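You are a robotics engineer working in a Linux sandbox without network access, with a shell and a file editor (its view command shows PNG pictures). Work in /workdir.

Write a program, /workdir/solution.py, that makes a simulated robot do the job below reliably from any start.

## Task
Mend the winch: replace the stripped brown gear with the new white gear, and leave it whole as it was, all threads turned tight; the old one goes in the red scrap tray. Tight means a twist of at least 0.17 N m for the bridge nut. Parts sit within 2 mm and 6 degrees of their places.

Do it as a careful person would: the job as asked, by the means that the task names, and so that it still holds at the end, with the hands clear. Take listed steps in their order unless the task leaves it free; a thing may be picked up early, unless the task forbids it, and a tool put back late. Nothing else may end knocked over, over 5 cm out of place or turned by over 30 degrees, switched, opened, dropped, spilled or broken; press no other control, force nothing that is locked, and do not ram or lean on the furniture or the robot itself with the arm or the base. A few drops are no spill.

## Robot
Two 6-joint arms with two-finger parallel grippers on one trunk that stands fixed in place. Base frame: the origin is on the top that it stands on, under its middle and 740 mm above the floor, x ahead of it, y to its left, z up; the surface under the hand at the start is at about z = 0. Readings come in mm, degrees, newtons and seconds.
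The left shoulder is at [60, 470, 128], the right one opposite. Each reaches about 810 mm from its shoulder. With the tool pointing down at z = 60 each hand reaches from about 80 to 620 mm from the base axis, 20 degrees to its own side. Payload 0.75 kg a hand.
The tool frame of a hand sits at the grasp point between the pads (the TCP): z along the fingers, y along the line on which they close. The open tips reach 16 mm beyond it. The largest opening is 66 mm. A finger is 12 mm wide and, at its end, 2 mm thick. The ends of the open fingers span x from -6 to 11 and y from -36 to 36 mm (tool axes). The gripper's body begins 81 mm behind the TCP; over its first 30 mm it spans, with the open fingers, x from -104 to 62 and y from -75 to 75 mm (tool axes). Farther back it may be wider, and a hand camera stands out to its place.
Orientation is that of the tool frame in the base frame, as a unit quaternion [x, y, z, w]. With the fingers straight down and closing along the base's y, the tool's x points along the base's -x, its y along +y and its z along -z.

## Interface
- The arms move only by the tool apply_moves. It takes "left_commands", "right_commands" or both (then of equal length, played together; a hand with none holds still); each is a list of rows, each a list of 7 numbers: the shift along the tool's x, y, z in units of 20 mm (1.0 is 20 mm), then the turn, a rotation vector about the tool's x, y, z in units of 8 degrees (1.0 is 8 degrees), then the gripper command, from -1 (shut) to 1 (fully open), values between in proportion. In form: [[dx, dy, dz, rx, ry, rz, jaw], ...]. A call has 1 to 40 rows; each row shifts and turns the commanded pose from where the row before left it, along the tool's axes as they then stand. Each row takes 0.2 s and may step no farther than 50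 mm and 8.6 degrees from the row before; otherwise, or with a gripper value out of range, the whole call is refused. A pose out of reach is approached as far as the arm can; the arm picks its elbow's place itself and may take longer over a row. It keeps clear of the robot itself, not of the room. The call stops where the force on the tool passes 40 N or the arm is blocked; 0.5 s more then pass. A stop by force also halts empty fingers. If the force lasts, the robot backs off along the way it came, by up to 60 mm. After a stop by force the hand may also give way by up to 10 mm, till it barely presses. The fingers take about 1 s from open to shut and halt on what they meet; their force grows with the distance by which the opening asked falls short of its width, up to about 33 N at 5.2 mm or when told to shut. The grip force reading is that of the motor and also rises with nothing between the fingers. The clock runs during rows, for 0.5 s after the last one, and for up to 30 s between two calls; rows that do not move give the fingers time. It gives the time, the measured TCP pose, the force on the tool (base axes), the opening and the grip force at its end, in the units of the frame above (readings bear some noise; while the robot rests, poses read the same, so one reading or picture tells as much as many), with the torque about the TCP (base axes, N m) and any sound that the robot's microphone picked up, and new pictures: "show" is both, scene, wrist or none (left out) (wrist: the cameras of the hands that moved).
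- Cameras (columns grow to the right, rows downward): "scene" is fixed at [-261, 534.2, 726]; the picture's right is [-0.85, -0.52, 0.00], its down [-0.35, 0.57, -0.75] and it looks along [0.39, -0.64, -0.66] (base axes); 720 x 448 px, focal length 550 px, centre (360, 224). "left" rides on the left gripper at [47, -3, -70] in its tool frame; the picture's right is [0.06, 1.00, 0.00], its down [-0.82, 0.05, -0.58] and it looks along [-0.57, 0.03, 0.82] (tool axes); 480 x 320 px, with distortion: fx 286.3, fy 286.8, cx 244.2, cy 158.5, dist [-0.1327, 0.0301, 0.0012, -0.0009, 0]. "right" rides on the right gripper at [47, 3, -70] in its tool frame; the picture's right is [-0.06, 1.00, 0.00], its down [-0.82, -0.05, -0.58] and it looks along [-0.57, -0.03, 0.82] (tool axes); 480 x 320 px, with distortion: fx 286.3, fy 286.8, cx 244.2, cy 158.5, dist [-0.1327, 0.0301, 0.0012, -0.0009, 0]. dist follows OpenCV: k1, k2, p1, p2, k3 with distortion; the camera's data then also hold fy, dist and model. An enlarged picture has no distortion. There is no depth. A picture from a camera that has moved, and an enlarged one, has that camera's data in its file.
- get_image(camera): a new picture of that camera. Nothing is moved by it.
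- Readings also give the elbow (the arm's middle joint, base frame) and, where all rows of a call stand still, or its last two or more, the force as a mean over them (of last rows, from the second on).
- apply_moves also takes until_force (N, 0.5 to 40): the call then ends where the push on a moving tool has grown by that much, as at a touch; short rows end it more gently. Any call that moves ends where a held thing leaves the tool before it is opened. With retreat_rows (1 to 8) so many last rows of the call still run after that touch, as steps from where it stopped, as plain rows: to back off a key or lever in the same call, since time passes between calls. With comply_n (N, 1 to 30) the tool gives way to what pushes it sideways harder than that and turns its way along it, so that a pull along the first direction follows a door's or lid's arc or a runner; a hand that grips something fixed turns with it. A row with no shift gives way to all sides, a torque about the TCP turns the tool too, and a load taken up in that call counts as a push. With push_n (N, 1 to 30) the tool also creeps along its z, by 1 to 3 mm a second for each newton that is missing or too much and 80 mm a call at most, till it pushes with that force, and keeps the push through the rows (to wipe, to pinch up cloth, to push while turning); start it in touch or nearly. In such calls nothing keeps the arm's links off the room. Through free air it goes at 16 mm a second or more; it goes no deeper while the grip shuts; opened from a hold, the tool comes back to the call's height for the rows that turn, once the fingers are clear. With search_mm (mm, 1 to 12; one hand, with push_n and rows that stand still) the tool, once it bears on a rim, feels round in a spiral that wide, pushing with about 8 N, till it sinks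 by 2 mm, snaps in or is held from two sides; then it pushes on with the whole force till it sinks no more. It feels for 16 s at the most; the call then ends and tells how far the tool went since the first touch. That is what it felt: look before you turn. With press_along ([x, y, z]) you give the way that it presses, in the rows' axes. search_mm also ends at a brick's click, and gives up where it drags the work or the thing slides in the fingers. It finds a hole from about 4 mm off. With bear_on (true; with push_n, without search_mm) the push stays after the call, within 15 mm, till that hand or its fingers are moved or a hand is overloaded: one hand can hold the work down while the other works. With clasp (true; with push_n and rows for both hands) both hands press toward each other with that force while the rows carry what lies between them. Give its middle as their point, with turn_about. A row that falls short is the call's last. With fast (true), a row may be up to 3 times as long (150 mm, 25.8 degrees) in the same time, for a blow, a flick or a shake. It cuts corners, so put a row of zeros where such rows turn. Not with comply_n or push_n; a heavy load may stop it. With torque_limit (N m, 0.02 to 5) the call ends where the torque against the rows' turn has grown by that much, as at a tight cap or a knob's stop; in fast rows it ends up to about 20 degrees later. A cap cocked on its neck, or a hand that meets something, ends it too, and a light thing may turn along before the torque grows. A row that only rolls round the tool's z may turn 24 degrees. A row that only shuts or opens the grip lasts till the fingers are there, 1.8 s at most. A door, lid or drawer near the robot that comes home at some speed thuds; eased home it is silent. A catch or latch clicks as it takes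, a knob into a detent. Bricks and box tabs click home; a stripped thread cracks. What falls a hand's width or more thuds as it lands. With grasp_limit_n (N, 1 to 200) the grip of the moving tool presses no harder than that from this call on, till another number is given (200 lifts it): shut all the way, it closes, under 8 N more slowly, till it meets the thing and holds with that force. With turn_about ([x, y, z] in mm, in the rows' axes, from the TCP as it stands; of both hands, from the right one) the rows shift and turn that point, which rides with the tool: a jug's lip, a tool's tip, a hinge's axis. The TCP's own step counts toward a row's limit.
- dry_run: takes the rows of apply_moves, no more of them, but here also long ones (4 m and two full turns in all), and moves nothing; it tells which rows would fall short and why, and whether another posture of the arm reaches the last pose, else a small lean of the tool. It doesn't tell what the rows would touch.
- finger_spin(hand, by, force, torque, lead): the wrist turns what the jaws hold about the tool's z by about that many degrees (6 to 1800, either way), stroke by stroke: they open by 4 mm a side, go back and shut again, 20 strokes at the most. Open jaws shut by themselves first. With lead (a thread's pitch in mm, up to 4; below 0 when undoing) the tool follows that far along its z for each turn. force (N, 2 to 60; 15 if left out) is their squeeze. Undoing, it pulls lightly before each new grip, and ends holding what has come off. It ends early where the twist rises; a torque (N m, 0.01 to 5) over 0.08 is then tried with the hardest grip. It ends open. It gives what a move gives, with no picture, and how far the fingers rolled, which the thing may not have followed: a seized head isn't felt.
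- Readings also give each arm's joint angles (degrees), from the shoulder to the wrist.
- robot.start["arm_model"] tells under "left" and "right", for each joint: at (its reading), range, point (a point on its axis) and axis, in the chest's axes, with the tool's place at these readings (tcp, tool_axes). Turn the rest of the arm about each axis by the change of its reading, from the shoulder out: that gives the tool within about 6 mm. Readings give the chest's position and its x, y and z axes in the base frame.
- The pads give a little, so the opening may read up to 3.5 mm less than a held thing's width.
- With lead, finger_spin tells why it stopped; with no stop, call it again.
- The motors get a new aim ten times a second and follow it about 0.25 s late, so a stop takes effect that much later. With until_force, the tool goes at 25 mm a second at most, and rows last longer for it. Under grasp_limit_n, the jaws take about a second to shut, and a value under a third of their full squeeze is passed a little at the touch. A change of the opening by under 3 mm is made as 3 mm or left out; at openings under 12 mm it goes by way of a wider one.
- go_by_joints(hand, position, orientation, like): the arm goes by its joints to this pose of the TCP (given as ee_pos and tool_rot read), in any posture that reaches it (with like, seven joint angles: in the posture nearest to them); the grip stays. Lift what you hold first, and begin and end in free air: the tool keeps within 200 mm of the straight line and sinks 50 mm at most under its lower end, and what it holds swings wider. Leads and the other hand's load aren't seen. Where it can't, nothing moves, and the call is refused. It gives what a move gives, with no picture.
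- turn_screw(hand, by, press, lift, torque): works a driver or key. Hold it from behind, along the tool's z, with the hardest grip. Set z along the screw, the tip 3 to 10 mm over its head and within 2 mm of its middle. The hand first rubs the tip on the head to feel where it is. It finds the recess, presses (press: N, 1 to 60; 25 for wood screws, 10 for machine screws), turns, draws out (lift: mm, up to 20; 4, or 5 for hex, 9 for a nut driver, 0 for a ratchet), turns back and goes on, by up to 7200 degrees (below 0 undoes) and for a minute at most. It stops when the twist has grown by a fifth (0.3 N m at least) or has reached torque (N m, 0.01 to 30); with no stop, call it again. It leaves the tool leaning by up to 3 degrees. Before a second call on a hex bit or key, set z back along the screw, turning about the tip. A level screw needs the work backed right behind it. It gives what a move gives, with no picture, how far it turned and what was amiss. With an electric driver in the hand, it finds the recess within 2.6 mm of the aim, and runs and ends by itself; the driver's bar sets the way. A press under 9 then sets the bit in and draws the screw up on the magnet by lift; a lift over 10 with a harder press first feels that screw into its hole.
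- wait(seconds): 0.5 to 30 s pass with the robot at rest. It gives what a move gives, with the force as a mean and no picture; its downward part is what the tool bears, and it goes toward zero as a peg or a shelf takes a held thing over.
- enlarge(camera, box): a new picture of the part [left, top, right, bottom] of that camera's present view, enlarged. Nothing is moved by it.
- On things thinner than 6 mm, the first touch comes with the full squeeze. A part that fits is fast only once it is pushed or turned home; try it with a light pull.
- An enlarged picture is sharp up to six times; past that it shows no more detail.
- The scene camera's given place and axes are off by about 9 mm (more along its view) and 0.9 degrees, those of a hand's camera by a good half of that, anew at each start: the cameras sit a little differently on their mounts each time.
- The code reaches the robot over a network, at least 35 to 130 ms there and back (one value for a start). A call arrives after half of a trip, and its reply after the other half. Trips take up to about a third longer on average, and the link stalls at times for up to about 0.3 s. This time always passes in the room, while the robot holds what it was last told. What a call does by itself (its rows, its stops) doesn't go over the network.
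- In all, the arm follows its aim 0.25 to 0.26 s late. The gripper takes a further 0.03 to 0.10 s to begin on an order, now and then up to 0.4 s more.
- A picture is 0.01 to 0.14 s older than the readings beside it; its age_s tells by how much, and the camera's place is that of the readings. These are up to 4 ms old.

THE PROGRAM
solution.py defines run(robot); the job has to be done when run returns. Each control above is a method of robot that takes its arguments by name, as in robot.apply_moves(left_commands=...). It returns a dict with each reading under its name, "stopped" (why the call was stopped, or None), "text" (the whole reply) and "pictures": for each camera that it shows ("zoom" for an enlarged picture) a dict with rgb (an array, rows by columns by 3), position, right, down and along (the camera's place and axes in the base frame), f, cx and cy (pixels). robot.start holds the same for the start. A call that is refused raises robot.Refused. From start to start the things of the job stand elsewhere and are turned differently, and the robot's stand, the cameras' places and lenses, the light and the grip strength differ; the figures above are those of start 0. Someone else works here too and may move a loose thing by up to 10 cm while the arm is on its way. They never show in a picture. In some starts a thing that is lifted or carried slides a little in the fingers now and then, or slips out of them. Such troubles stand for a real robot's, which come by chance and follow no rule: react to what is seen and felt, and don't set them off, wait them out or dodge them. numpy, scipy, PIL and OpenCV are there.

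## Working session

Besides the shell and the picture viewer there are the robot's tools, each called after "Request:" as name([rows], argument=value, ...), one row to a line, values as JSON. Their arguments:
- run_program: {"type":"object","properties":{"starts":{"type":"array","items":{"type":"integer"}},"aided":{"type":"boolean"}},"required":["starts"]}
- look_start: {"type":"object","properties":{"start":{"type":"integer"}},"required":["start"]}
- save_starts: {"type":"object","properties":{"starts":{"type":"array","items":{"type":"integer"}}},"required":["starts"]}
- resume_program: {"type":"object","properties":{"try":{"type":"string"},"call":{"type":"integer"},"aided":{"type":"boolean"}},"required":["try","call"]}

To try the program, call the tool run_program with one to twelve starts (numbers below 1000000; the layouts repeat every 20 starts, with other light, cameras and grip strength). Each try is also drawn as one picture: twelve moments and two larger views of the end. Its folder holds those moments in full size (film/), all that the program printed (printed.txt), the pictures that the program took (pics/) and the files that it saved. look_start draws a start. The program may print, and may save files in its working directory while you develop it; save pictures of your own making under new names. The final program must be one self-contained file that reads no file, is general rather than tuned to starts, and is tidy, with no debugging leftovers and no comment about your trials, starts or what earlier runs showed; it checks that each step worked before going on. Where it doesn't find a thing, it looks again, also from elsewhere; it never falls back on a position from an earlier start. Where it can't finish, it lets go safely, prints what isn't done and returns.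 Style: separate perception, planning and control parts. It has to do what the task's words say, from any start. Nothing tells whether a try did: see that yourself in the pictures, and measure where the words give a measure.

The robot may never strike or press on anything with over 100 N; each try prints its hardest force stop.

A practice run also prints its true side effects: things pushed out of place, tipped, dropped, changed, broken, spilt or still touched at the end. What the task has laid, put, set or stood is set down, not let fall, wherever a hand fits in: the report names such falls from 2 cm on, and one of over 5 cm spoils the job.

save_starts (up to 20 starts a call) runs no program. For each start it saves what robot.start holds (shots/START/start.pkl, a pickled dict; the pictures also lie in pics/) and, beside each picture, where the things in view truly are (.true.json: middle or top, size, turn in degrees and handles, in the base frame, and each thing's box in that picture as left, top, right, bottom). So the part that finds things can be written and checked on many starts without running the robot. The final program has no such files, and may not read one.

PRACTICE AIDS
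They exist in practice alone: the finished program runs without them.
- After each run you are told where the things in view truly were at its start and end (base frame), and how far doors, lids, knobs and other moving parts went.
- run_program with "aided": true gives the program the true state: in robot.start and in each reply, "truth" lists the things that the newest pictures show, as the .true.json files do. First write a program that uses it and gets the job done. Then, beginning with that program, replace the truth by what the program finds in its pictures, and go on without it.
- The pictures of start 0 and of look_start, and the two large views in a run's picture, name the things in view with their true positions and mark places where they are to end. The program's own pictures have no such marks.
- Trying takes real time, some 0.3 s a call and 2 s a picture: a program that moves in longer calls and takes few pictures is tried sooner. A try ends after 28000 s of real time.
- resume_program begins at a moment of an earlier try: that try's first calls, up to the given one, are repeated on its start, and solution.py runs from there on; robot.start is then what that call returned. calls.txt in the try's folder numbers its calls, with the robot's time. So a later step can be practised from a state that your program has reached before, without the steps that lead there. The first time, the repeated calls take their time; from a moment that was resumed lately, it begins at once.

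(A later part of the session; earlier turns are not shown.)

```bash
cd /workdir; ls; wc -l src/* dev/*; cat src/10_geometry.py src/20_shapes.py src/25_model.py
```

```text
__pycache__
dev
pics
runs
shots
solution.py
src
start0
    81 src/10_geometry.py
   118 src/20_shapes.py
    99 src/25_model.py
   209 src/30_vision.py
   108 src/40_plan.py
   157 src/50_world.py
   116 src/60_planning.py
   251 src/70_arm.py
   233 src/80_hand.py
    71 src/90_job.py
    25 dev/base0.py
     3 dev/build.sh
    34 dev/bundle.py
    27 dev/col1.py
     5 dev/fing0.py
    25 dev/fing1.py
    33 dev/fing2.py
    17 dev/fing3.py
    15 dev/fits.py
    14 dev/fric1.py
    19 dev/fric2.py
    32 dev/geo1.py
    13 dev/geo2.py
    31 dev/geo3.py
    87 dev/hooks.py
   115 dev/kin.pkl
    40 dev/kin1.py
    20 dev/lay.py
    15 dev/lib.py
    10 dev/mont.py
     8 dev/ov.py
     8 dev/set1.py
    10 dev/show.py
    34 dev/sv1.py
    25 dev/sv2.py
    15 dev/t_a.py
    14 dev/t_b.py
    50 dev/t_data.py
    90 dev/t_dis.py
    17 dev/t_fric.py
    20 dev/t_set.py
    16 dev/t_survey.py
  2330 total
import cv2
import numpy as np
from scipy.optimize import least_squares
from scipy.spatial import ConvexHull
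from scipy.spatial.transform import Rotation

# ============================================================================
# Geometry: poses are 4 x 4 matrices, lengths are mm, angles are degrees
# ============================================================================

EX, EY, EZ = np.eye(3)


def unit(v):
    return v / np.maximum(np.linalg.norm(v, axis=-1, keepdims=True), 1e-9)


def turn(vector):
    """Rotation matrix of a rotation vector."""
    return Rotation.from_rotvec(np.radians(vector)).as_matrix()


def turn_of(matrix):
    """Rotation vector of a rotation matrix."""
    return np.degrees(Rotation.from_matrix(matrix).as_rotvec())


def pose(position=(0, 0, 0), rotation=None):
    result = np.eye(4)
    result[:3, 3] = position
    if rotation is not None:
        result[:3, :3] = rotation
    return result


def upright(position, yaw=0.0):
    return pose(position, turn(EZ * yaw))


def inverse(frame):
    return pose(-frame[:3, :3].T @ frame[:3, 3], frame[:3, :3].T)


def carry(frame, points):
    return np.asarray(points, float) @ frame[:3, :3].T + frame[:3, 3]


def shifted(frame, offset):
    return pose(offset) @ frame


def twisted(frame, twist):
    """The frame shifted by twist[:3] and turned about its origin by twist[3:]."""
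    return pose(frame[:3, 3] + twist[:3], turn(twist[3:]) @ frame[:3, :3])


def twist_between(start, end):
    return np.r_[end[:3, 3] - start[:3, 3], turn_of(end[:3, :3] @ start[:3, :3].T)]


def yaw_of(frame):
    return float(np.degrees(np.arctan2(frame[1, 0], frame[0, 0])))


def tilt_of(frame):
    return float(np.degrees(np.arccos(np.clip(frame[2, 2], -1, 1))))


def wrapped(angle, period=360.0):
    return (angle + period / 2) % period - period / 2


def look_of(tool):
    """The direction in which the camera of a hand looks."""
    return wrapped(yaw_of(tool) + 180)


def fingers_down(position, yaw):
    """Tool pose with the fingers straight down and the camera looking toward yaw."""
    return pose(position, turn(EZ * yaw) @ np.diag([-1.0, 1.0, -1.0]))


# ============================================================================
# Shapes: simple solids that give their edges and can be hit by rays
# ============================================================================

SKIN = 0.2


def slab(origin, rays, low, high):
    """Ray parameters at which rays enter and leave the range low..high of one axis."""
    rays = np.where(np.abs(rays) < 1e-9, 1e-9, rays)
    a, b = (low - origin) / rays, (high - origin) / rays
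    return np.minimum(a, b), np.maximum(a, b)


def line_samples(start, end, step):
    start, end = np.asarray(start, float), np.asarray(end, float)
    count = max(2, int(np.linalg.norm(end - start) / step))
    share = (np.arange(count)[:, None] + 0.5) / count
    return start + share * (end - start), np.tile(unit(end - start), (count, 1))


class Cylinder:
    """An upright cylinder. Its edges are any of t(op rim), b(ottom rim) and s(ides)."""

    def __init__(self, x, y, radius, low, high, colour, edges="tbs", step=2.0):
        self.centre, self.radius, self.low, self.high = np.array([x, y], float), radius, low, high
        self.colour, self.kinds, self.step = colour, edges, step

    def hit(self, origin, rays):
        offset = origin[:2] - self.centre
        a = np.maximum((rays[:, :2] ** 2).sum(1), 1e-12)
        b = rays[:, :2] @ offset
        square = b * b - a * (offset @ offset - (self.radius - SKIN) ** 2)
        root = np.sqrt(np.maximum(square, 0))
        enter, leave = slab(origin[2], rays[:, 2], self.low, self.high - SKIN)
        enter, leave = np.maximum(enter, (-b - root) / a), np.minimum(leave, (root - b) / a)
        return np.where((square > 0) & (enter < leave) & (enter > 0), enter, np.inf)

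    def edges(self, eye):
        count = max(14, int(2 * np.pi * round(self.radius) / self.step))
        angle = np.arange(count) * 2 * np.pi / count
        radial = np.c_[np.cos(angle), np.sin(angle), np.zeros(count)]
        for kind, z in (("t", self.high), ("b", self.low)):
            if kind in self.kinds:
                yield np.r_[self.centre, z] + self.radius * radial, np.cross(EZ, radial)
        offset = eye[:2] - self.centre
        if "s" in self.kinds:
            spread = np.arccos(min(1.0, self.radius / max(np.linalg.norm(offset), 1e-6)))
            for side in np.arctan2(offset[1], offset[0]) + np.array([-spread, spread]):
                foot = self.centre + self.radius * np.array([np.cos(side), np.sin(side)])
                yield line_samples([*foot, self.low], [*foot, self.high], self.step)


class Block:
    """A box whose top edges are rounded by fillet and whose corners are left out over corner."""

    def __init__(self, low, high, colour, fillet=0.0, corner=2.0, edges="tb", step=3.0):
        self.low, self.high = np.array(low, float), np.array(high, float)
        self.colour, self.fillet, self.corner, self.kinds, self.step = colour, fillet, corner, edges, step

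    def hit(self, origin, rays):
        skin = SKIN + 0.3 * self.fillet
        enter, leave = slab(origin, rays, self.low + [skin, skin, 0], self.high - skin)
        enter, leave = enter.max(1), leave.min(1)
        return np.where((enter < leave) & (enter > 0), enter, np.inf)

    def edges(self, eye):
        for axis in (0, 1):
            for sign, place in ((-1, self.low[axis]), (1, self.high[axis])):
                outward = sign * np.eye(3)[axis]
                start, end = self.low + self.corner, self.high - self.corner
                start[axis] = end[axis] = place
                facing = sign * (eye[axis] - place) > 0
                if facing and "b" in self.kinds:
                    start[2] = end[2] = self.low[2]
                    yield line_samples(start, end, self.step)
                if "t" in self.kinds and not (facing and self.fillet):
                    start[2] = end[2] = self.high[2]
                    points, along = line_samples(start, end, self.step)
                    points -= self.fillet * (outward + EZ)
                    normal = unit(np.cross(along, eye - points))
                    yield points + self.fillet * normal * np.sign(normal @ (outward + EZ))[:, None], along


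class Hull:
    """A convex solid, with edges between the listed pairs of its corners."""

    def __init__(self, corners, pairs, colour, step=1.0):
        self.corners, self.pairs, self.colour, self.step = np.array(corners, float), pairs, colour, step
        self.faces = ConvexHull(self.corners).equations

    def hit(self, origin, rays):
        closing = rays @ self.faces[:, :3].T
        closing = np.where(np.abs(closing) < 1e-9, 1e-9, closing)
        distance = -(self.faces[:, :3] @ origin + self.faces[:, 3] + SKIN) / closing
        enter = np.where(closing < 0, distance, -np.inf).max(1)
        leave = np.where(closing > 0, distance, np.inf).min(1)
        return np.where((enter < leave) & (enter > 0), enter, np.inf)

    def edges(self, eye):
        for a, b in self.pairs:
            yield line_samples(self.corners[a], self.corners[b], self.step)


class Placed:
    """A solid that is set into another frame."""

    def __init__(self, solid, frame):
        self.solid, self.frame, self.back, self.colour = solid, frame, inverse(frame), solid.colour

    def hit(self, origin, rays):
        return self.solid.hit(carry(self.back, origin), rays @ self.frame[:3, :3])

    def edges(self, eye):
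        for points, along in self.solid.edges(carry(self.back, eye)):
            yield carry(self.frame, points), along @ self.frame[:3, :3].T


# ============================================================================
# What the things look like. The winch's frame lies on the table under the
# middle pin, with y toward the first gear and x toward the motor's side.
# ============================================================================

TABLE, BLUE, METAL, BLACK = (180, 168, 138), (70, 88, 112), (200, 200, 198), (48, 48, 47)
YELLOW, RED, GREEN, BROWN = (225, 180, 50), (170, 62, 55), (62, 125, 72), (130, 105, 72)
WHITE, BRASS, HOLE = (210, 206, 196), (165, 122, 40), (120, 120, 118)

TIP = np.array([2.5, 0.0, 16.0])


def fingers(opening):
    """The ends of both fingers, in the tool's frame."""
    corners = np.array([(-5, 0, 0), (5, 0, 0), (5, 1.6, 0), (-5, 1.6, 0),
                        (-18.3, 3.7, -36), (18.3, 3.7, -36), (11.8, 18.1, -36), (-11.8, 18.1, -36)])
    return [Hull((corners + [0, opening / 2, 0]) * [1, side, 1] + TIP, [(0, 1), (0, 4), (2, 6)], BLACK)
            for side in (-1, 1)]


def finger_bulk(opening):
    """Corners of two convex lumps a finger that hold all of it that the hand's camera sees."""
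    blade = np.array([(-5, 0, 0), (5, 0, 0), (5, 1.6, 0), (-27.2, 6.2, -60), (16.3, 6.2, -60), (16.3, 29, -60)])
    root = np.array([(13, 3.7, -38), (13, 60, -38), (24, 5, -50), (24, 60, -50),
                     (24, 5, -66), (24, 60, -66), (-20, 6, -60), (-20, 60, -60)])
    return [(lump + [0, opening / 2, 0]) * [1, side, 1] + TIP for lump in (blade, root) for side in (-1, 1)]


STUD_Y, STUD_TOP, THREAD_TOP, PITCH = 86.0, 87.0, 86.0, 1.0
PIN_TOP, STUB_TOP, KEY_TOP = 78.5, 64.5, 93.0


def frame_solids():
    """The fixed parts of the winch."""
    solids = [Block([-37, -100, 0], [62.5, 100, 30], BLUE, fillet=2.5, corner=4, edges="t"),
              Block([-7.3, -118.2, 0], [32.7, 118.2, 2], METAL, corner=1, edges="t"),
              Cylinder(40.4, 40, 14.5, 31, 38.5, BRASS, ""), Cylinder(40.4, 40, 9.6, 31, 39.2, BRASS, "t")]
    for y in (-STUD_Y, STUD_Y):
        solids += [Cylinder(0, y, 7, 30, 72, METAL), Cylinder(0, y, 2.95, 72, STUD_TOP - 1, HOLE, "s"),
                   Cylinder(0, y, 2.1, 80, STUD_TOP, METAL, "t")]
    for y, collar, top in ((40, 31, PIN_TOP), (0, 41, PIN_TOP), (-40, 51, STUB_TOP)):
        solids += [Cylinder(0, y, 6.9, 30, collar, BRASS), Cylinder(0, y, 2.95, collar, top - 2, HOLE, "s"),
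                   Cylinder(0, y, 1.9, collar, top, METAL, "t")]
    return solids


def gear_solids(colour, height):
    return [Cylinder(0, 0, 29.5, 0, 7.5, colour, ""), Cylinder(0, 0, 24.5, 0, 8, colour, "t"),
            Cylinder(0, 0, 14.5, 8, 19.5, colour, ""), Cylinder(0, 0, 7, 20, height, colour, "ts", 1.0)]


def output_gear_solids():
    return [Cylinder(0, 0, 29.5, 0, 7.5, RED, ""), Cylinder(0, 0, 24.5, 0, 8, RED, "t"),
            Cylinder(0, 0, 11, 8, 19.8, RED, "tb", 1.5), Cylinder(0, 0, 8.1, 20, 29.8, RED, "t", 1.5),
            Cylinder(0, 0, 6.8, 30, 42, RED, "")]


def bridge_solids():
    return [Block([-15, -100, 0], [15, 100, 8], METAL, corner=8), Cylinder(0, -40, 8.25, 7, 8.01, HOLE, "t"),
            *(Cylinder(0, y, 3.2, 7, 8.01, HOLE, "t") for y in (-STUD_Y, 0, 40, STUD_Y))]


def drum_solids():
    return [Cylinder(0, 0, 19, 19, 22, YELLOW), Cylinder(0, 0, 15, 3, 19, YELLOW, "s"),
            Cylinder(0, 0, 19, 0, 3, YELLOW)]


def nut_solids():
    return [Cylinder(0, 0, 12.1, 3.2, 14.8, BLACK, step=1.5)]


class Part:
    """A part of the winch and where it is believed to be. Its frame lies in the middle of its foot.

    tone: the class of its colour; size: its length (0 if it is round), breadth and height;
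    seat: its foot in the winch's frame; clear: the height of its foot when just off its pins;
    width: what the fingers take hold of; tips: how high above its foot the fingertips go.
    """

    def __init__(self, name, solids, tone, size, seat, clear, width, tips):
        self.name, self.solids, self.tone = name, solids, tone
        self.length, self.breadth, self.height = size
        self.seat, self.clear, self.width, self.tips = pose(seat), clear, width, tips
        self.threaded = name.endswith("nut")
        self.swing = {"bridge": 0.8, "drum": 18.0}.get(name, 6.0)
        self.frame, self.fitted, self.gripped, self.in_hand = None, False, None, None


def make_parts():
    parts = [Part("drum", drum_solids(), "yellow", (0, 38, 22), (0, -40, 81), KEY_TOP, 38, 8),
             Part("far nut", nut_solids(), "black", (0, 25, 15), (0, -STUD_Y, 80), STUD_TOP, 25, 5.5),
             Part("near nut", nut_solids(), "black", (0, 25, 15), (0, STUD_Y, 80), STUD_TOP, 25, 5.5),
             Part("bridge", bridge_solids(), "grey", (200, 30, 8), (0, 0, 72), KEY_TOP, 30, 1.5),
             Part("red gear", output_gear_solids(), "red", (0, 58, 42), (0, -40, 51), STUB_TOP, 22, 11),
             Part("green gear", gear_solids(GREEN, 30), "green", (0, 58, 30), (0, 0, 41), PIN_TOP, 14, 23),
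             Part("brown gear", gear_solids(BROWN, 40), "brown", (0, 58, 40), (0, 40, 31), PIN_TOP, 14, 24),
             Part("white gear", gear_solids(WHITE, 40), "white", (0, 58, 40), (0, 40, 31), PIN_TOP, 14, 24)]
    return {part.name: part for part in parts}
```

```bash
cd /workdir; cat src/30_vision.py src/40_plan.py
```

```text
# ============================================================================
# Perception: pictures, and the fitting of shapes to their edges
# ============================================================================

def camera_pose(data):
    axes = np.c_[data["right"], data["down"], data["along"]]
    return pose(data["position"], Rotation.from_matrix(axes).as_matrix())


class Picture:
    """A picture with its lens. Points are given in the camera's frame."""

    def __init__(self, data):
        self.rgb = np.asarray(data["rgb"]).astype(np.float32)
        self.smooth = cv2.GaussianBlur(self.rgb, (0, 0), 0.7)
        self.size = np.array(self.rgb.shape[1::-1])
        self.focal = np.array([data["f"], data.get("fy", data["f"])], float)
        self.centre = np.array([data["cx"], data["cy"]], float) - 0.5
        self.distortion = np.array(data.get("dist", np.zeros(5)), float)
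        self.covered = np.zeros(self.rgb.shape[:2], np.uint8)

    def project(self, points):
        plane = points[..., :2] / np.maximum(points[..., 2:], 1.0)
        x, y = plane[..., 0], plane[..., 1]
        k1, k2, p1, p2, k3 = self.distortion
        r2 = np.minimum(x * x + y * y, 2.0)
        gain = 1 + r2 * (k1 + r2 * (k2 + r2 * k3))
        bent = np.stack([x * gain + 2 * p1 * x * y + p2 * (r2 + 2 * x * x),
                         y * gain + p1 * (r2 + 2 * y * y) + 2 * p2 * x * y], -1)
        return bent * self.focal + self.centre

    def rays(self, pixels):
        pixels = np.asarray(pixels, float)
        rays = np.concatenate([(pixels - self.centre) / self.focal, np.ones_like(pixels[..., :1])], -1)
        if self.distortion.any():
            for _ in range(8):
                rays[..., :2] += (pixels - self.project(rays)) / self.focal
        return unit(rays)

    def shows(self, pixels, margin=2):
        """Which pixels lie in the picture and are not covered by the fingers."""
        inside = ((pixels >= margin) & (pixels <= self.size - 1 - margin)).all(-1)
        index = np.clip(np.rint(pixels), 0, self.size - 1).astype(int)
        return inside & (self.covered[index[..., 1], index[..., 0]] == 0)

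    def cover(self, lumps):
        """Mark as covered what lies behind these convex lumps."""
        for lump in lumps:
            a, b = np.triu_indices(len(lump), 1)
            points = (lump[a] + np.linspace(0, 1, 12)[:, None, None] * (lump[b] - lump[a])).reshape(-1, 3)
            points = points[(points[:, 2] > 8) & (np.linalg.norm(points[:, :2], axis=1) < 1.4 * points[:, 2])]
            if len(points) > 2:
                cv2.fillConvexPoly(self.covered, cv2.convexHull(np.rint(self.project(points)).astype(np.int32)), 1)
        self.covered = cv2.dilate(self.covered, np.ones((5, 5), np.uint8))

    def sample(self, pixels, image=None):
        """Values at a two-dimensional array of pixels."""
        image = self.smooth if image is None else image
        return cv2.remap(image, pixels.astype(np.float32), None, cv2.INTER_LINEAR, borderMode=cv2.BORDER_REPLICATE)


def cast(bodies, rays):
    """Distance to and colour of what each ray from the camera meets first.

    A body is a pair: its solids and its pose in the camera's frame.
    """
    depth = np.full(len(rays), np.inf)
    colour = np.tile(np.array(TABLE, float), (len(rays), 1))
    for solids, frame in bodies:
        eye, local = inverse(frame)[:3, 3], rays @ frame[:3, :3]
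        for solid in solids:
            distance = solid.hit(eye, local)
            nearer = distance < depth
            if nearer.any():
                depth[nearer], colour[nearer] = distance[nearer], solid.colour
    return depth, colour


class Outline:
    """The edge points of a body that a picture should show, with the colour step across each."""

    def __init__(self, picture, solids, frame, others=()):
        eye = inverse(frame)[:3, 3]
        pieces = [(p, t, np.full(len(p), i)) for i, solid in enumerate(solids) for p, t in solid.edges(eye)]
        points, along, owner = (np.concatenate(part) for part in zip(*pieces))
        seen = carry(frame, points)
        pixels = picture.project(seen)
        tangent = picture.project(carry(frame, points + 0.2 * along)) - pixels
        normal = unit(tangent)[:, ::-1] * [1, -1]
        bodies = [(solids, frame), *others]
        distance = np.linalg.norm(seen, axis=1)
        keep = (seen[:, 2] > 20) & picture.shows(pixels) & (cast(bodies, unit(seen))[0] > distance - 0.3)
        keep &= np.linalg.norm(tangent, axis=1) * distance > 0.05 * picture.focal[0]
        aside = normal * (0.7 * picture.focal[0] / distance)[:, None]
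        before, after = (cast(bodies, picture.rays(pixels + side * aside))[1] for side in (-1, 1))
        self.points, self.pixels, self.normal, self.owner = points[keep], pixels[keep], normal[keep], owner[keep]
        self.step = np.log((after[keep] + 15) / (before[keep] + 15))
        self.scale = picture.focal[0] / np.median(distance)

    def response(self, gradient):
        """How well relative colour gradients (point, place, channel) agree with the expected steps."""
        step_light = self.step.mean(1)
        step_hue = self.step - step_light[:, None]
        size = np.linalg.norm(step_hue, axis=1)
        light = gradient.mean(-1)
        hue = np.einsum("npc,nc->np", gradient, unit(step_hue))
        signed = light * np.sign(step_light)[:, None]
        light = np.where((np.abs(step_light) > 0.9)[:, None], np.maximum(signed, 0), np.abs(light))
        trust = np.clip(size / 0.4, 0, 1)[:, None]
        return np.maximum(0, 1.5 * trust * hue + (1 - 0.6 * trust) * light)

    def profiles(self, picture, reach):
        """Edge response along each point's normal, at whole pixels from -reach to reach."""
        offsets = np.arange(-reach - 1, reach + 2)
        line = self.pixels[:, None] + offsets[None, :, None] * self.normal[:, None]
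        tangent = self.normal[:, None, ::-1] * [1, -1]
        colours = sum(picture.sample(line + k * tangent) for k in (-1.2, 0, 1.2)) / 3
        level = cv2.blur(colours, (7, 1), borderType=cv2.BORDER_REPLICATE)[:, 1:-1] + 20
        response = self.response((colours[:, 2:] - colours[:, :-2]) / level)
        return response * picture.shows(line[:, 1:-1], 1)


def edge_peaks(response, count=4):
    """Places (in pixels from the middle) and strengths of the best few maxima of each profile."""
    left, middle, right = response[:, :-2], response[:, 1:-1], response[:, 2:]
    peaks = np.where((middle >= left) & (middle > right) & (left > 0) & (right > 0), middle, 0)
    order = np.argsort(-peaks, axis=1)[:, :count]
    left, middle, right, peaks = (np.take_along_axis(a, order, 1) for a in (left, middle, right, peaks))
    fine = 0.5 * (right - left) / np.maximum(2 * middle - left - right, 1e-6)
    return order + 1 - response.shape[1] // 2 + np.clip(fine, -0.5, 0.5), peaks


class Fit:
    """The pose of a body that best explains a picture's edges.

    The guess may be wrong by a shift and a turn in the axes of pivot, with the spreads in sigma.
    support is the share of the expected edge points that were found; covariance is the doubt that is left.
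    """

    def __init__(self, picture, solids, guess, pivot, sigma, others=(), search=True):
        self.picture, self.solids, self.guess, self.pivot, self.others = picture, solids, guess, pivot, others
        self.sigma = np.array(sigma, float)
        self.twist, self.covariance = np.zeros(6), np.diag(self.sigma ** 2)
        self.support, self.count = 0.0, 0
        for breadth in (1.0, 0.35) if search else ():
            self.search(breadth)
        for widths in ((2.5, 1.8, 1.3), (1.5, 1.0, 0.8, 0.7)):
            self.refine(widths)

    def moved(self, twist):
        return self.pivot @ twisted(np.eye(4), twist) @ inverse(self.pivot) @ self.guess

    @property
    def frame(self):
        return self.moved(self.twist)

    def linearise(self):
        """The outline at the present pose, and how far each part of a twist moves its points."""
        self.outline = outline = Outline(self.picture, self.solids, self.frame, self.others)
        self.count = len(outline.points)
        moves = [self.picture.project(carry(self.moved(self.twist + 0.05 * e), outline.points)) - outline.pixels
                 for e in np.eye(6)]
        return outline, np.einsum("kni,ni->nk", np.array(moves), outline.normal) / 0.05

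    def search(self, breadth):
        """Move to the best of many random twists, narrowing in on it."""
        outline, slope = self.linearise()
        if self.count < 12:
            return
        spread = breadth * self.sigma
        reach = int(np.clip(2.6 * np.percentile(np.linalg.norm(slope * spread, axis=1), 80), 5, 70))
        response = outline.profiles(self.picture, reach)
        response = (response / (response + 0.12)).astype(np.float32)
        rows = np.arange(self.count)[::max(1, self.count // 220)]
        random = np.random.default_rng(0)
        best = np.zeros((1, 6))
        for share in (1.0, 0.5, 0.3, 0.15, 0.08):
            blur = max(0.7, 0.1 * share * reach)
            table = cv2.GaussianBlur(cv2.dilate(response, np.ones((1, 2 * int(blur / 2) + 1))), (0, 1), blur)
            trials = best[random.integers(len(best), size=2500)] + random.normal(size=(2500, 6)) * spread * share
            trials[:len(best)] = best
            place = np.clip(np.rint(trials @ slope[rows].T).astype(int) + reach, 0, 2 * reach)
            score = table[rows, place].mean(1) - 0.003 * (((trials + self.twist) / self.sigma) ** 2).sum(1)
            best = trials[np.argsort(-score)[:max(1, int(60 * share))]]
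        self.twist = self.twist + best[0]

    def refine(self, widths):
        """Least squares on the nearest strong edges, with a window that narrows."""
        outline, slope = self.linearise()
        if self.count < 12:
            self.support = 0.0
            return
        places, strengths = edge_peaks(outline.profiles(self.picture, 7))
        strengths = strengths ** 2 / (strengths ** 2 + 0.07 ** 2)
        change, rows = np.zeros(6), np.arange(self.count)
        for width in np.repeat(widths, 2):
            misfit = places - (slope @ change)[:, None]
            merit = strengths * np.exp(-0.5 * (misfit / width) ** 2)
            choice = merit.argmax(1)
            weight = merit[rows, choice]
            information = (slope.T * weight) @ slope + np.diag(self.sigma ** -2.0)
            pull = slope.T @ (weight * misfit[rows, choice]) - (self.twist + change) / self.sigma ** 2
            change = change + np.linalg.solve(information, pull)
        self.twist = self.twist + change
        self.covariance = np.linalg.inv(information)
        self.weight, self.misfit = weight, misfit[rows, choice]
        self.support = float(np.mean(weight > 0.15))



# ============================================================================
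# Perception: the table from above, and things on it by their colour and size
# ============================================================================

CELL = 3.0
CELLS = np.stack(np.meshgrid(np.arange(-130, 630, CELL), np.arange(-620, 620, CELL), indexing="ij"), -1)


def cell_values(grid, points):
    """The values of a grid under these points."""
    index = np.clip(np.rint((points[..., :2] - CELLS[0, 0]) / CELL).astype(int), 0, np.array(grid.shape) - 1)
    return grid[index[..., 0], index[..., 1]]


def gap_to(points, frame, length, breadth):
    """How far points lie outside a rectangle that is long in the frame's y, or a disc if length is 0."""
    local = np.abs((points[..., :2] - frame[:2, 3]) @ turn(EZ * yaw_of(frame))[:2, :2])
    if not length:
        return np.linalg.norm(local, axis=-1) - breadth / 2
    outside = local - [breadth / 2, length / 2]
    return np.linalg.norm(np.maximum(outside, 0), axis=-1) + np.minimum(outside.max(-1), 0)


def gaps_from(mask):
    """The distance of each cell from the marked cells; it is below 0 inside them."""
    outside, inside = (cv2.distanceTransform(m.astype(np.uint8), cv2.DIST_L2, 5) for m in (~mask, mask))
    return CELL * (np.minimum(outside, 300) - inside)


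def colour_logs(picture):
    """For each pixel the logarithms of red over green, of blue over green, and of its brightness."""
    logs = np.log(cv2.GaussianBlur(picture.rgb, (0, 0), 1.0) + 12)
    return np.dstack([logs[..., 0] - logs[..., 1], logs[..., 2] - logs[..., 1], logs.mean(2)])


def table_tone(pictures):
    """The colour that the table has for a camera."""
    logs = np.concatenate([colour_logs(picture)[picture.covered == 0] for picture in pictures])
    red, blue, light = logs.T
    tan = logs[(light > 4.5) & (np.abs(red - 0.08) < 0.12) & (blue > -0.4) & (blue < -0.05)]
    return np.array([np.median(tan[:, 0]), np.percentile(tan[:, 1], 35), np.median(tan[:, 2])])


def colour_classes(picture, table):
    red, blue, light = np.moveaxis(colour_logs(picture) - table, -1, 0)
    red, blue = (hue / np.clip(-table[1] / 0.18, 0.7, 1.2) for hue in (red, blue))
    neutral = (np.abs(red + 0.04) < 0.11) & (blue > 0.06) & (blue < 0.25)
    return {"table": (np.abs(red) < 0.07) & (np.abs(blue + 0.01) < 0.07) & (light > -1.3),
            "red": (red > 0.3) & (blue > -0.25), "green": (red < -0.2) & (blue < 0.1),
            "yellow": blue < -0.35, "blue": (blue > 0.22) & (red < -0.08),
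            "brown": (red > 0.04) & (red < 0.3) & (blue < -0.06) & (blue > -0.35),
            "grey": neutral, "white": neutral & (light > -0.9), "black": (neutral & (light < -0.45)) | (light < -1.5)}


class View:
    """A picture of a hand's camera, with the readings that go with it."""

    def __init__(self, arm):
        self.arm, self.picture, self.reading, self.jacobian = arm, arm.picture(), arm.reading, arm.jacobian
        self.held = [(arm.held.solids, arm.mount @ arm.held.in_hand)] if arm.held else []
        self.classes = None

    @property
    def tool(self):
        return twisted(self.reading, self.arm.error.twist(self.reading, self.jacobian))

    @property
    def lens(self):
        """The change from the base's frame to the camera's."""
        return self.arm.mount @ inverse(self.tool)

    def plan(self, tone, height):
        """Which cells show that colour at that height, and which cells are seen at all."""
        self.classes = self.classes or colour_classes(self.picture, self.arm.table_tone)
        points = carry(self.lens, np.dstack([CELLS, np.full(CELLS.shape[:2], height)]))
        pixels = self.picture.project(points)
        seen = self.picture.shows(pixels) & (np.linalg.norm(points[..., :2], axis=-1) < 1.3 * points[..., 2])
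        if self.held:
            seen[seen] = np.isinf(cast(self.held, unit(points[seen]))[0])
        return self.picture.sample(pixels, self.classes[tone].astype(np.float32)) * seen, seen.astype(np.float32)


def shapes_in(views, tone, length, breadth, height, allowed=True, count=3):
    """The likeliest places of a disc or rectangle of one colour: pairs of a score up to 1 and a frame."""
    values, seen = (sum(grids) for grids in zip(*(view.plan(tone, height) for view in views)))
    values, seen = values / np.maximum(seen, 1), np.minimum(seen, 1)
    reach = int(np.hypot(length, breadth) / 2 / CELL) + 6
    offsets = CELL * (np.stack(np.mgrid[:2 * reach + 1, :2 * reach + 1], -1) - reach)
    yaws, scores = np.arange(0, 180, 5) if length else [0], []
    for yaw in yaws:
        gap = gap_to(offsets, upright((0, 0, 0), yaw), length, breadth)
        score = 0
        for weight, zone in ((1, gap < 0), (-1.2, (gap > 4) & (gap < 14))):
            kernel = zone.astype(np.float32) / zone.sum()
            share = cv2.filter2D(seen, -1, kernel, borderType=cv2.BORDER_CONSTANT)
            score = score + weight * cv2.filter2D(values, -1, kernel, borderType=cv2.BORDER_CONSTANT) / (
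                0.8 * share + 0.2)
        scores.append(score)
    best, found = np.max(scores, 0) * allowed, []
    for _ in range(count):
        cell = np.unravel_index(best.argmax(), best.shape)
        if best[cell] < 0.2:
            break
        found.append((float(best[cell]), upright([*CELLS[cell], 0], yaws[np.argmax([s[cell] for s in scores])])))
        best = best * (np.linalg.norm(CELLS - CELLS[cell], axis=-1) > max(breadth, 0.2 * length))
    return found
```

```bash
cd /workdir; cat src/50_world.py src/60_planning.py
```

```text
# ============================================================================
# Perception: where the winch, the tray and the parts are
# ============================================================================

BASE, BASE_MIDDLE, TRAY = (200, 100), pose((12.75, 0, 0)), (140, 110)


class World:
    """What is believed about the things on the table."""

    def __init__(self, shoulders):
        self.winch, self.tray, self.fixed, self.parts = None, None, frame_solids(), make_parts()
        self.off_robot = np.linalg.norm(CELLS, axis=-1) > 60
        for shoulder in shoulders:
            self.off_robot &= np.linalg.norm(CELLS - shoulder[:2], axis=-1) > 105
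        self.in_reach = np.min([np.linalg.norm(CELLS - shoulder[:2], axis=-1) for shoulder in shoulders], 0) < 580
        self.bare = np.zeros(CELLS.shape[:2], bool)
        self.tall_gap = np.full(CELLS.shape[:2], 300.0)
        for part in self.parts.values():
            part.fitted = part.name != "white gear"

    def seat(self, part):
        return self.winch @ part.seat

    def winch_solids(self, without=None):
        """The winch as it stands, in its own frame."""
        return self.fixed + [Placed(solid, part.seat if self.winch is None else inverse(self.winch) @ part.frame)
                             for part in self.parts.values() if part.fitted and part is not without
                             for solid in part.solids]

    def base_gap(self, points):
        return gap_to(points, self.winch @ BASE_MIDDLE, BASE[0] + 20, BASE[1])

    def free_gap(self, without=None):
        """The distance of each cell from the nearest thing."""
        gap = np.minimum(gaps_from(~self.bare), self.base_gap(CELLS))
        if self.tray is not None:
            gap = np.minimum(gap, gap_to(CELLS, self.tray, *TRAY))
        for part in self.parts.values():
            if part is not without and part.frame is not None and not part.fitted:
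                gap = np.minimum(gap, gap_to(CELLS, part.frame, part.length, part.breadth))
        return gap

    def calibrate(self, arm):
        """Find from the fingers how the camera sits on the hand."""
        picture = arm.picture()
        picture.covered[:] = 0
        fit = Fit(picture, fingers(arm.opening), arm.mount, arm.mount @ pose(TIP), [6, 6, 6, 0.4, 0.4, 0.4])
        if fit.support > 0.75:
            arm.mount = fit.frame
        return fit.support > 0.75

    def find_winch(self, views):
        """Place the winch by all the views that show it, and let them teach the arms."""
        sightings = []
        for view in views:
            guesses = [view.lens @ frame @ upright((0, 0, 0), yaw) @ inverse(BASE_MIDDLE)
                       for _, frame in shapes_in([view], "blue", *BASE, 30, count=1) for yaw in (0, 180)]
            fits = [Fit(view.picture, self.winch_solids(), guess, guess, [7, 9, 5, 2.5, 2.5, 4]) for guess in guesses]
            fit = max(fits, key=lambda fit: fit.support, default=None)
            if fit and fit.support > 0.72 and fit.count > 330:
                sightings.append((view, fit, inverse(view.lens) @ fit.frame))
        if not sightings:
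            return False
        likeliest = max(sightings, key=lambda sighting: sighting[1].support * sighting[1].count)[2]
        sightings = [(view, fit, inverse(fit.frame) @ view.arm.mount) for view, fit, frame in sightings
                     if np.linalg.norm(twist_between(frame, likeliest) / [70, 70, 70, 20, 20, 20]) < 1]

        def misfit(place):
            winch = upright([*place[:2], 0], place[2])
            return np.concatenate([twist_between(view.reading, winch @ tool) / [8, 8, 8, 3, 3, 4]
                                   for view, _, tool in sightings])

        place = least_squares(misfit, [*likeliest[:2, 3], yaw_of(likeliest)]).x
        self.winch = upright([*place[:2], 0], place[2])
        for view, fit, tool in sightings:
            view.arm.error.learn(view.reading, view.jacobian, self.winch @ tool, np.diag([2, 2, 2, 0.5, 0.5, 0.3]) ** 2)
        for part in self.parts.values():
            part.frame = self.seat(part) if part.fitted else None
        return True

    def map_table(self, views):
        """Mark what is bare table, and what is large enough to be tall."""
        bare, seen = (sum(grids) for grids in zip(*(view.plan("table", 0) for view in views)))
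        specks, lumps = (cv2.getStructuringElement(cv2.MORPH_ELLIPSE, (size, size)) for size in (3, 25))
        taken = cv2.morphologyEx((bare < np.maximum(0.6, 0.3 * seen)).astype(np.uint8), cv2.MORPH_OPEN, specks) > 0
        self.bare = ~taken & self.off_robot
        taken &= (seen > 0) & (self.base_gap(CELLS) > 15) & (np.linalg.norm(CELLS, axis=-1) > 120)
        if self.tray is not None:
            taken &= gap_to(CELLS, self.tray, *TRAY) > 15
        self.tall_gap = gaps_from(cv2.morphologyEx(taken.astype(np.uint8), cv2.MORPH_OPEN, lumps) > 0)

    def find_tray(self, views):
        """Place the tray by the view that shows it best."""
        found = [shape for view in views for shape in shapes_in([view], "red", *TRAY, 20, count=1)]
        score, frame = max(found, key=lambda shape: shape[0], default=(0, None))
        log("tray", [(round(s, 2), f[:2, 3]) for s, f in found])
        if score > 0.55:
            self.tray = frame
        return score > 0.55

    def sight_winch(self, view):
        """Correct the belief about the tool's pose by the winch."""
        arm, lens = view.arm, view.lens
        sigma = np.maximum(arm.error.spread(view.reading, view.jacobian), [2.5, 2.5, 2.5, 0.8, 0.8, 0.8])
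        fit = Fit(view.picture, self.winch_solids(), lens @ self.winch, lens @ pose(view.tool[:3, 3]), sigma, view.held)
        if fit.support < 0.58 or fit.count < 40:
            return False
        arm.error.learn(view.reading, view.jacobian, self.winch @ inverse(fit.frame) @ arm.mount, fit.covariance)
        return True

    def sight_held(self, view):
        """Correct the belief about how the part lies in the fingers; only plain evidence shows that it has slid."""
        arm, part = view.arm, view.arm.held
        winch = [(self.winch_solids(), view.lens @ self.winch)]
        fit, slid = (Fit(view.picture, part.solids, arm.mount @ part.gripped, arm.mount @ pose(TIP), sigma, winch)
                     for sigma in ([0.8, 0.3, 0.8, 0.3, 0.3, 0.5], [3, 0.5, 3, 1, 6, 1]))
        if slid.support > max(0.6, fit.support + 0.12):
            fit, part.gripped = slid, inverse(arm.mount) @ slid.frame
        if fit.support > 0.5:
            part.in_hand = inverse(arm.mount) @ fit.frame
            view.held = [(part.solids, fit.frame)]
        return fit.support > 0.5

    def fit_part(self, view, part, frame, sigma):
        """Fit a part near this frame; gives the support and the better frame."""
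        lens = view.lens
        winch = [(self.winch_solids(without=part), lens @ self.winch)]
        fit = Fit(view.picture, part.solids, lens @ frame, lens @ frame, sigma, winch)
        return fit.support * min(1.0, fit.count / 30), inverse(lens) @ fit.frame

    def sight_loose(self, view, part):
        """Correct the belief about a part that is near where it was."""
        support, frame = self.fit_part(view, part, part.frame, [3, 3, 2, 0.7, 0.7, 1.5])
        if support > 0.6:
            part.frame = frame
        return support > 0.6

    def likely_places(self, views, part):
        """Where the part's colour and size show on the table, the likeliest first."""
        allowed = self.off_robot & (self.base_gap(CELLS) > 0) & (self.tall_gap > -10) & self.in_reach
        for other in self.parts.values():
            if other is not part and other.frame is not None and other.tone == part.tone:
                allowed &= gap_to(CELLS, other.frame, other.length, other.breadth) > 0
        return [frame for _, frame in shapes_in(views, part.tone, part.length, part.breadth, 8, allowed)]

    def find_loose(self, view, part):
        """Look for a part all over a picture."""
        guesses = [frame @ upright((0, 0, 0), yaw) for frame in self.likely_places([view], part)
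                   for yaw in ((0, 180) if part.length else (0,))]
        fits = [self.fit_part(view, part, guess, [4, 9 if part.length else 4, 3, 1, 1, 3]) for guess in guesses]
        support, frame = max(fits, key=lambda fit: fit[0], default=(0, None))
        if support > 0.62:
            part.frame = frame
        return support > 0.62


# ============================================================================
# Planning: which arm, which way round, and where to put things
# ============================================================================

CRUISE, HIGH = 148.0, 320.0
STRETCH, EASY_STRETCH = 592.0, 565.0
ROLL_LIMIT, MAST_GAP = 165.0, 150.0
BODY = np.array([(x, y, -81) for x in (-104, -50, 0, 62) for y in (-75, 0, 75)], float)


def above(position, height):
    return np.array([position[0], position[1], height], float)


def stretch_at(arm, position):
    """How far the arm has to stretch to carry something over this place."""
    return arm.stretch(fingers_down(above(position, CRUISE), arm.heading(position)))


def arms_for(arms, *positions):
    """The arms that reach all these places, the one that stretches least first."""
    stretches = {arm: max(stretch_at(arm, position) for position in positions) for arm in arms}
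    return sorted((arm for arm in arms if stretches[arm] < STRETCH), key=stretches.get)


def awkwardness(world, arm, tool):
    """A cost for a pose of the tool: its body near the mast or tall things, its wrist far round."""
    body, roll = carry(tool, BODY), abs(arm.roll_at(tool))
    cost = 2 * max(40 - gap_to(np.zeros(2), tool @ pose((-21, 0, -81)), 150, 166), 0)
    cost += np.maximum(20 - 0.4 * body[:, 2] - cell_values(world.tall_gap, body), 0).max()
    cost += np.maximum(25 - gap_to(body, world.winch, 200, 30), 0).max() * (tool[2, 3] < 35)
    return cost + 0.03 * roll + 100 * (roll > ROLL_LIMIT)


def grasp_on(frame, part, yaw):
    """The tool's pose that takes hold of a part."""
    tool = fingers_down(carry(frame, (0, 0, part.tips)), yaw)
    return tool @ pose((0, 0, -TIP[2]))


def holding(part, frame, yaw):
    """The tool's pose that holds the part at this frame; a round part turns so that the camera looks toward yaw."""
    tool = frame @ inverse(part.in_hand)
    spin = 0 if part.length else yaw - look_of(tool)
    return frame @ upright((0, 0, 0), spin) @ inverse(part.in_hand)


def lookout(arm, aside):
    """A pose high over the arm's own side, from which its camera looks across the table."""
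    side = np.sign(arm.kinematics.shoulder[1])
    return fingers_down((230, side * aside, HIGH), -90 * side)


def yaw_for(world, arm, part, frame):
    """The best way round to hold a part at this frame."""
    if part.length or (world.base_gap(frame[:3, 3]) < 0 and not part.threaded):
        yaws = yaw_of(frame if part.length else world.winch) + np.array([90, -90])
    else:
        yaws = arm.heading(frame[:3, 3]) + np.arange(-150, 151, 15)
    gap = world.free_gap(without=part)

    def cost(yaw):
        tool = grasp_on(frame, part, yaw)
        tips = carry(tool, [(0, side * (part.width / 2 + 16), 16) for side in (-1, 1)])
        return awkwardness(world, arm, tool) + np.maximum(10 - cell_values(gap, tips), 0).max() * (tips[0, 2] < 30)

    return float(wrapped(min(yaws, key=cost)))


def stroke_for(world, arm, part):
    """The lowest and highest yaw between which the hand can turn a nut."""
    yaws = arm.heading(world.seat(part)[:3, 3]) + np.arange(-160, 161, 10)
    costs = np.array([awkwardness(world, arm, grasp_on(world.seat(part), part, yaw)) for yaw in yaws])
    for steps in (24, 20, 16, 12, 8):
        worst = np.array([costs[first:first + steps + 1].max() for first in range(len(yaws) - steps)])
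        if worst.min() < 6:
            break
    return yaws[worst.argmin()], yaws[worst.argmin() + steps]


def resting_place(world, arms, part, near):
    """A free place on the table for a part, in reach of all these arms."""
    gap, spans = world.free_gap(without=part), []
    for arm in arms:
        spans.append(np.linalg.norm(CELLS - arm.kinematics.shoulder[:2], axis=-1))
    cost = np.linalg.norm(CELLS - near[:2], axis=-1) + 0.7 * np.max(spans, 0)
    shortfalls = [np.max(spans, 0) - 515, 240 - np.min(spans, 0), MAST_GAP - np.linalg.norm(CELLS, axis=-1),
                  125 - gap_to(CELLS, world.winch, 200, 0), 110 - world.tall_gap, 20 - CELLS[..., 0]]
    cost = cost + 10 * np.maximum(shortfalls, 0).sum(0)
    options = []
    for yaw in yaw_of(world.winch) + np.array([0, 30, -30, 60, -60, 90] if part.length else [0]):
        spine = np.linspace(-0.5, 0.5, 11 if part.length else 1)[:, None] * part.length * turn(EZ * yaw)[:2, 1]
        room = np.min([cell_values(gap, CELLS + offset) for offset in spine], 0) - part.breadth / 2
        total = cost + 6 * np.maximum(38 - room, 0) + 1e4 * (room < 15) + abs(yaw - yaw_of(world.winch))
        cell = np.unravel_index(total.argmin(), total.shape)
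        options.append((total[cell], upright([*CELLS[cell], 0], yaw)))
    total, frame = min(options, key=lambda option: option[0])
    if total > 1e4:
        raise Setback(f"there is no room for the {part.name}")
    return frame


def route(arm, target):
    """Poses that lead up, over all that stands on the table and round the mast, and down to target."""
    tool = arm.tool
    start, end = (above(frame[:3, 3], max(frame[2, 3], CRUISE)) for frame in (tool, target))
    first, last = arm.roll_at(tool), arm.roll_at(target)
    least = min(MAST_GAP, np.linalg.norm(start[:2]), np.linalg.norm(end[:2]))
    poses = [shifted(tool, start - tool[:3, 3])]
    for share in (0.25, 0.5, 0.75):
        point = start + share * (end - start)
        point[:2] *= max(1.0, least / np.linalg.norm(point[:2]))
        poses.append(fingers_down(point, arm.heading(point) + first + share * (last - first)))
    return poses + [shifted(target, end - target[:3, 3]), target]
```

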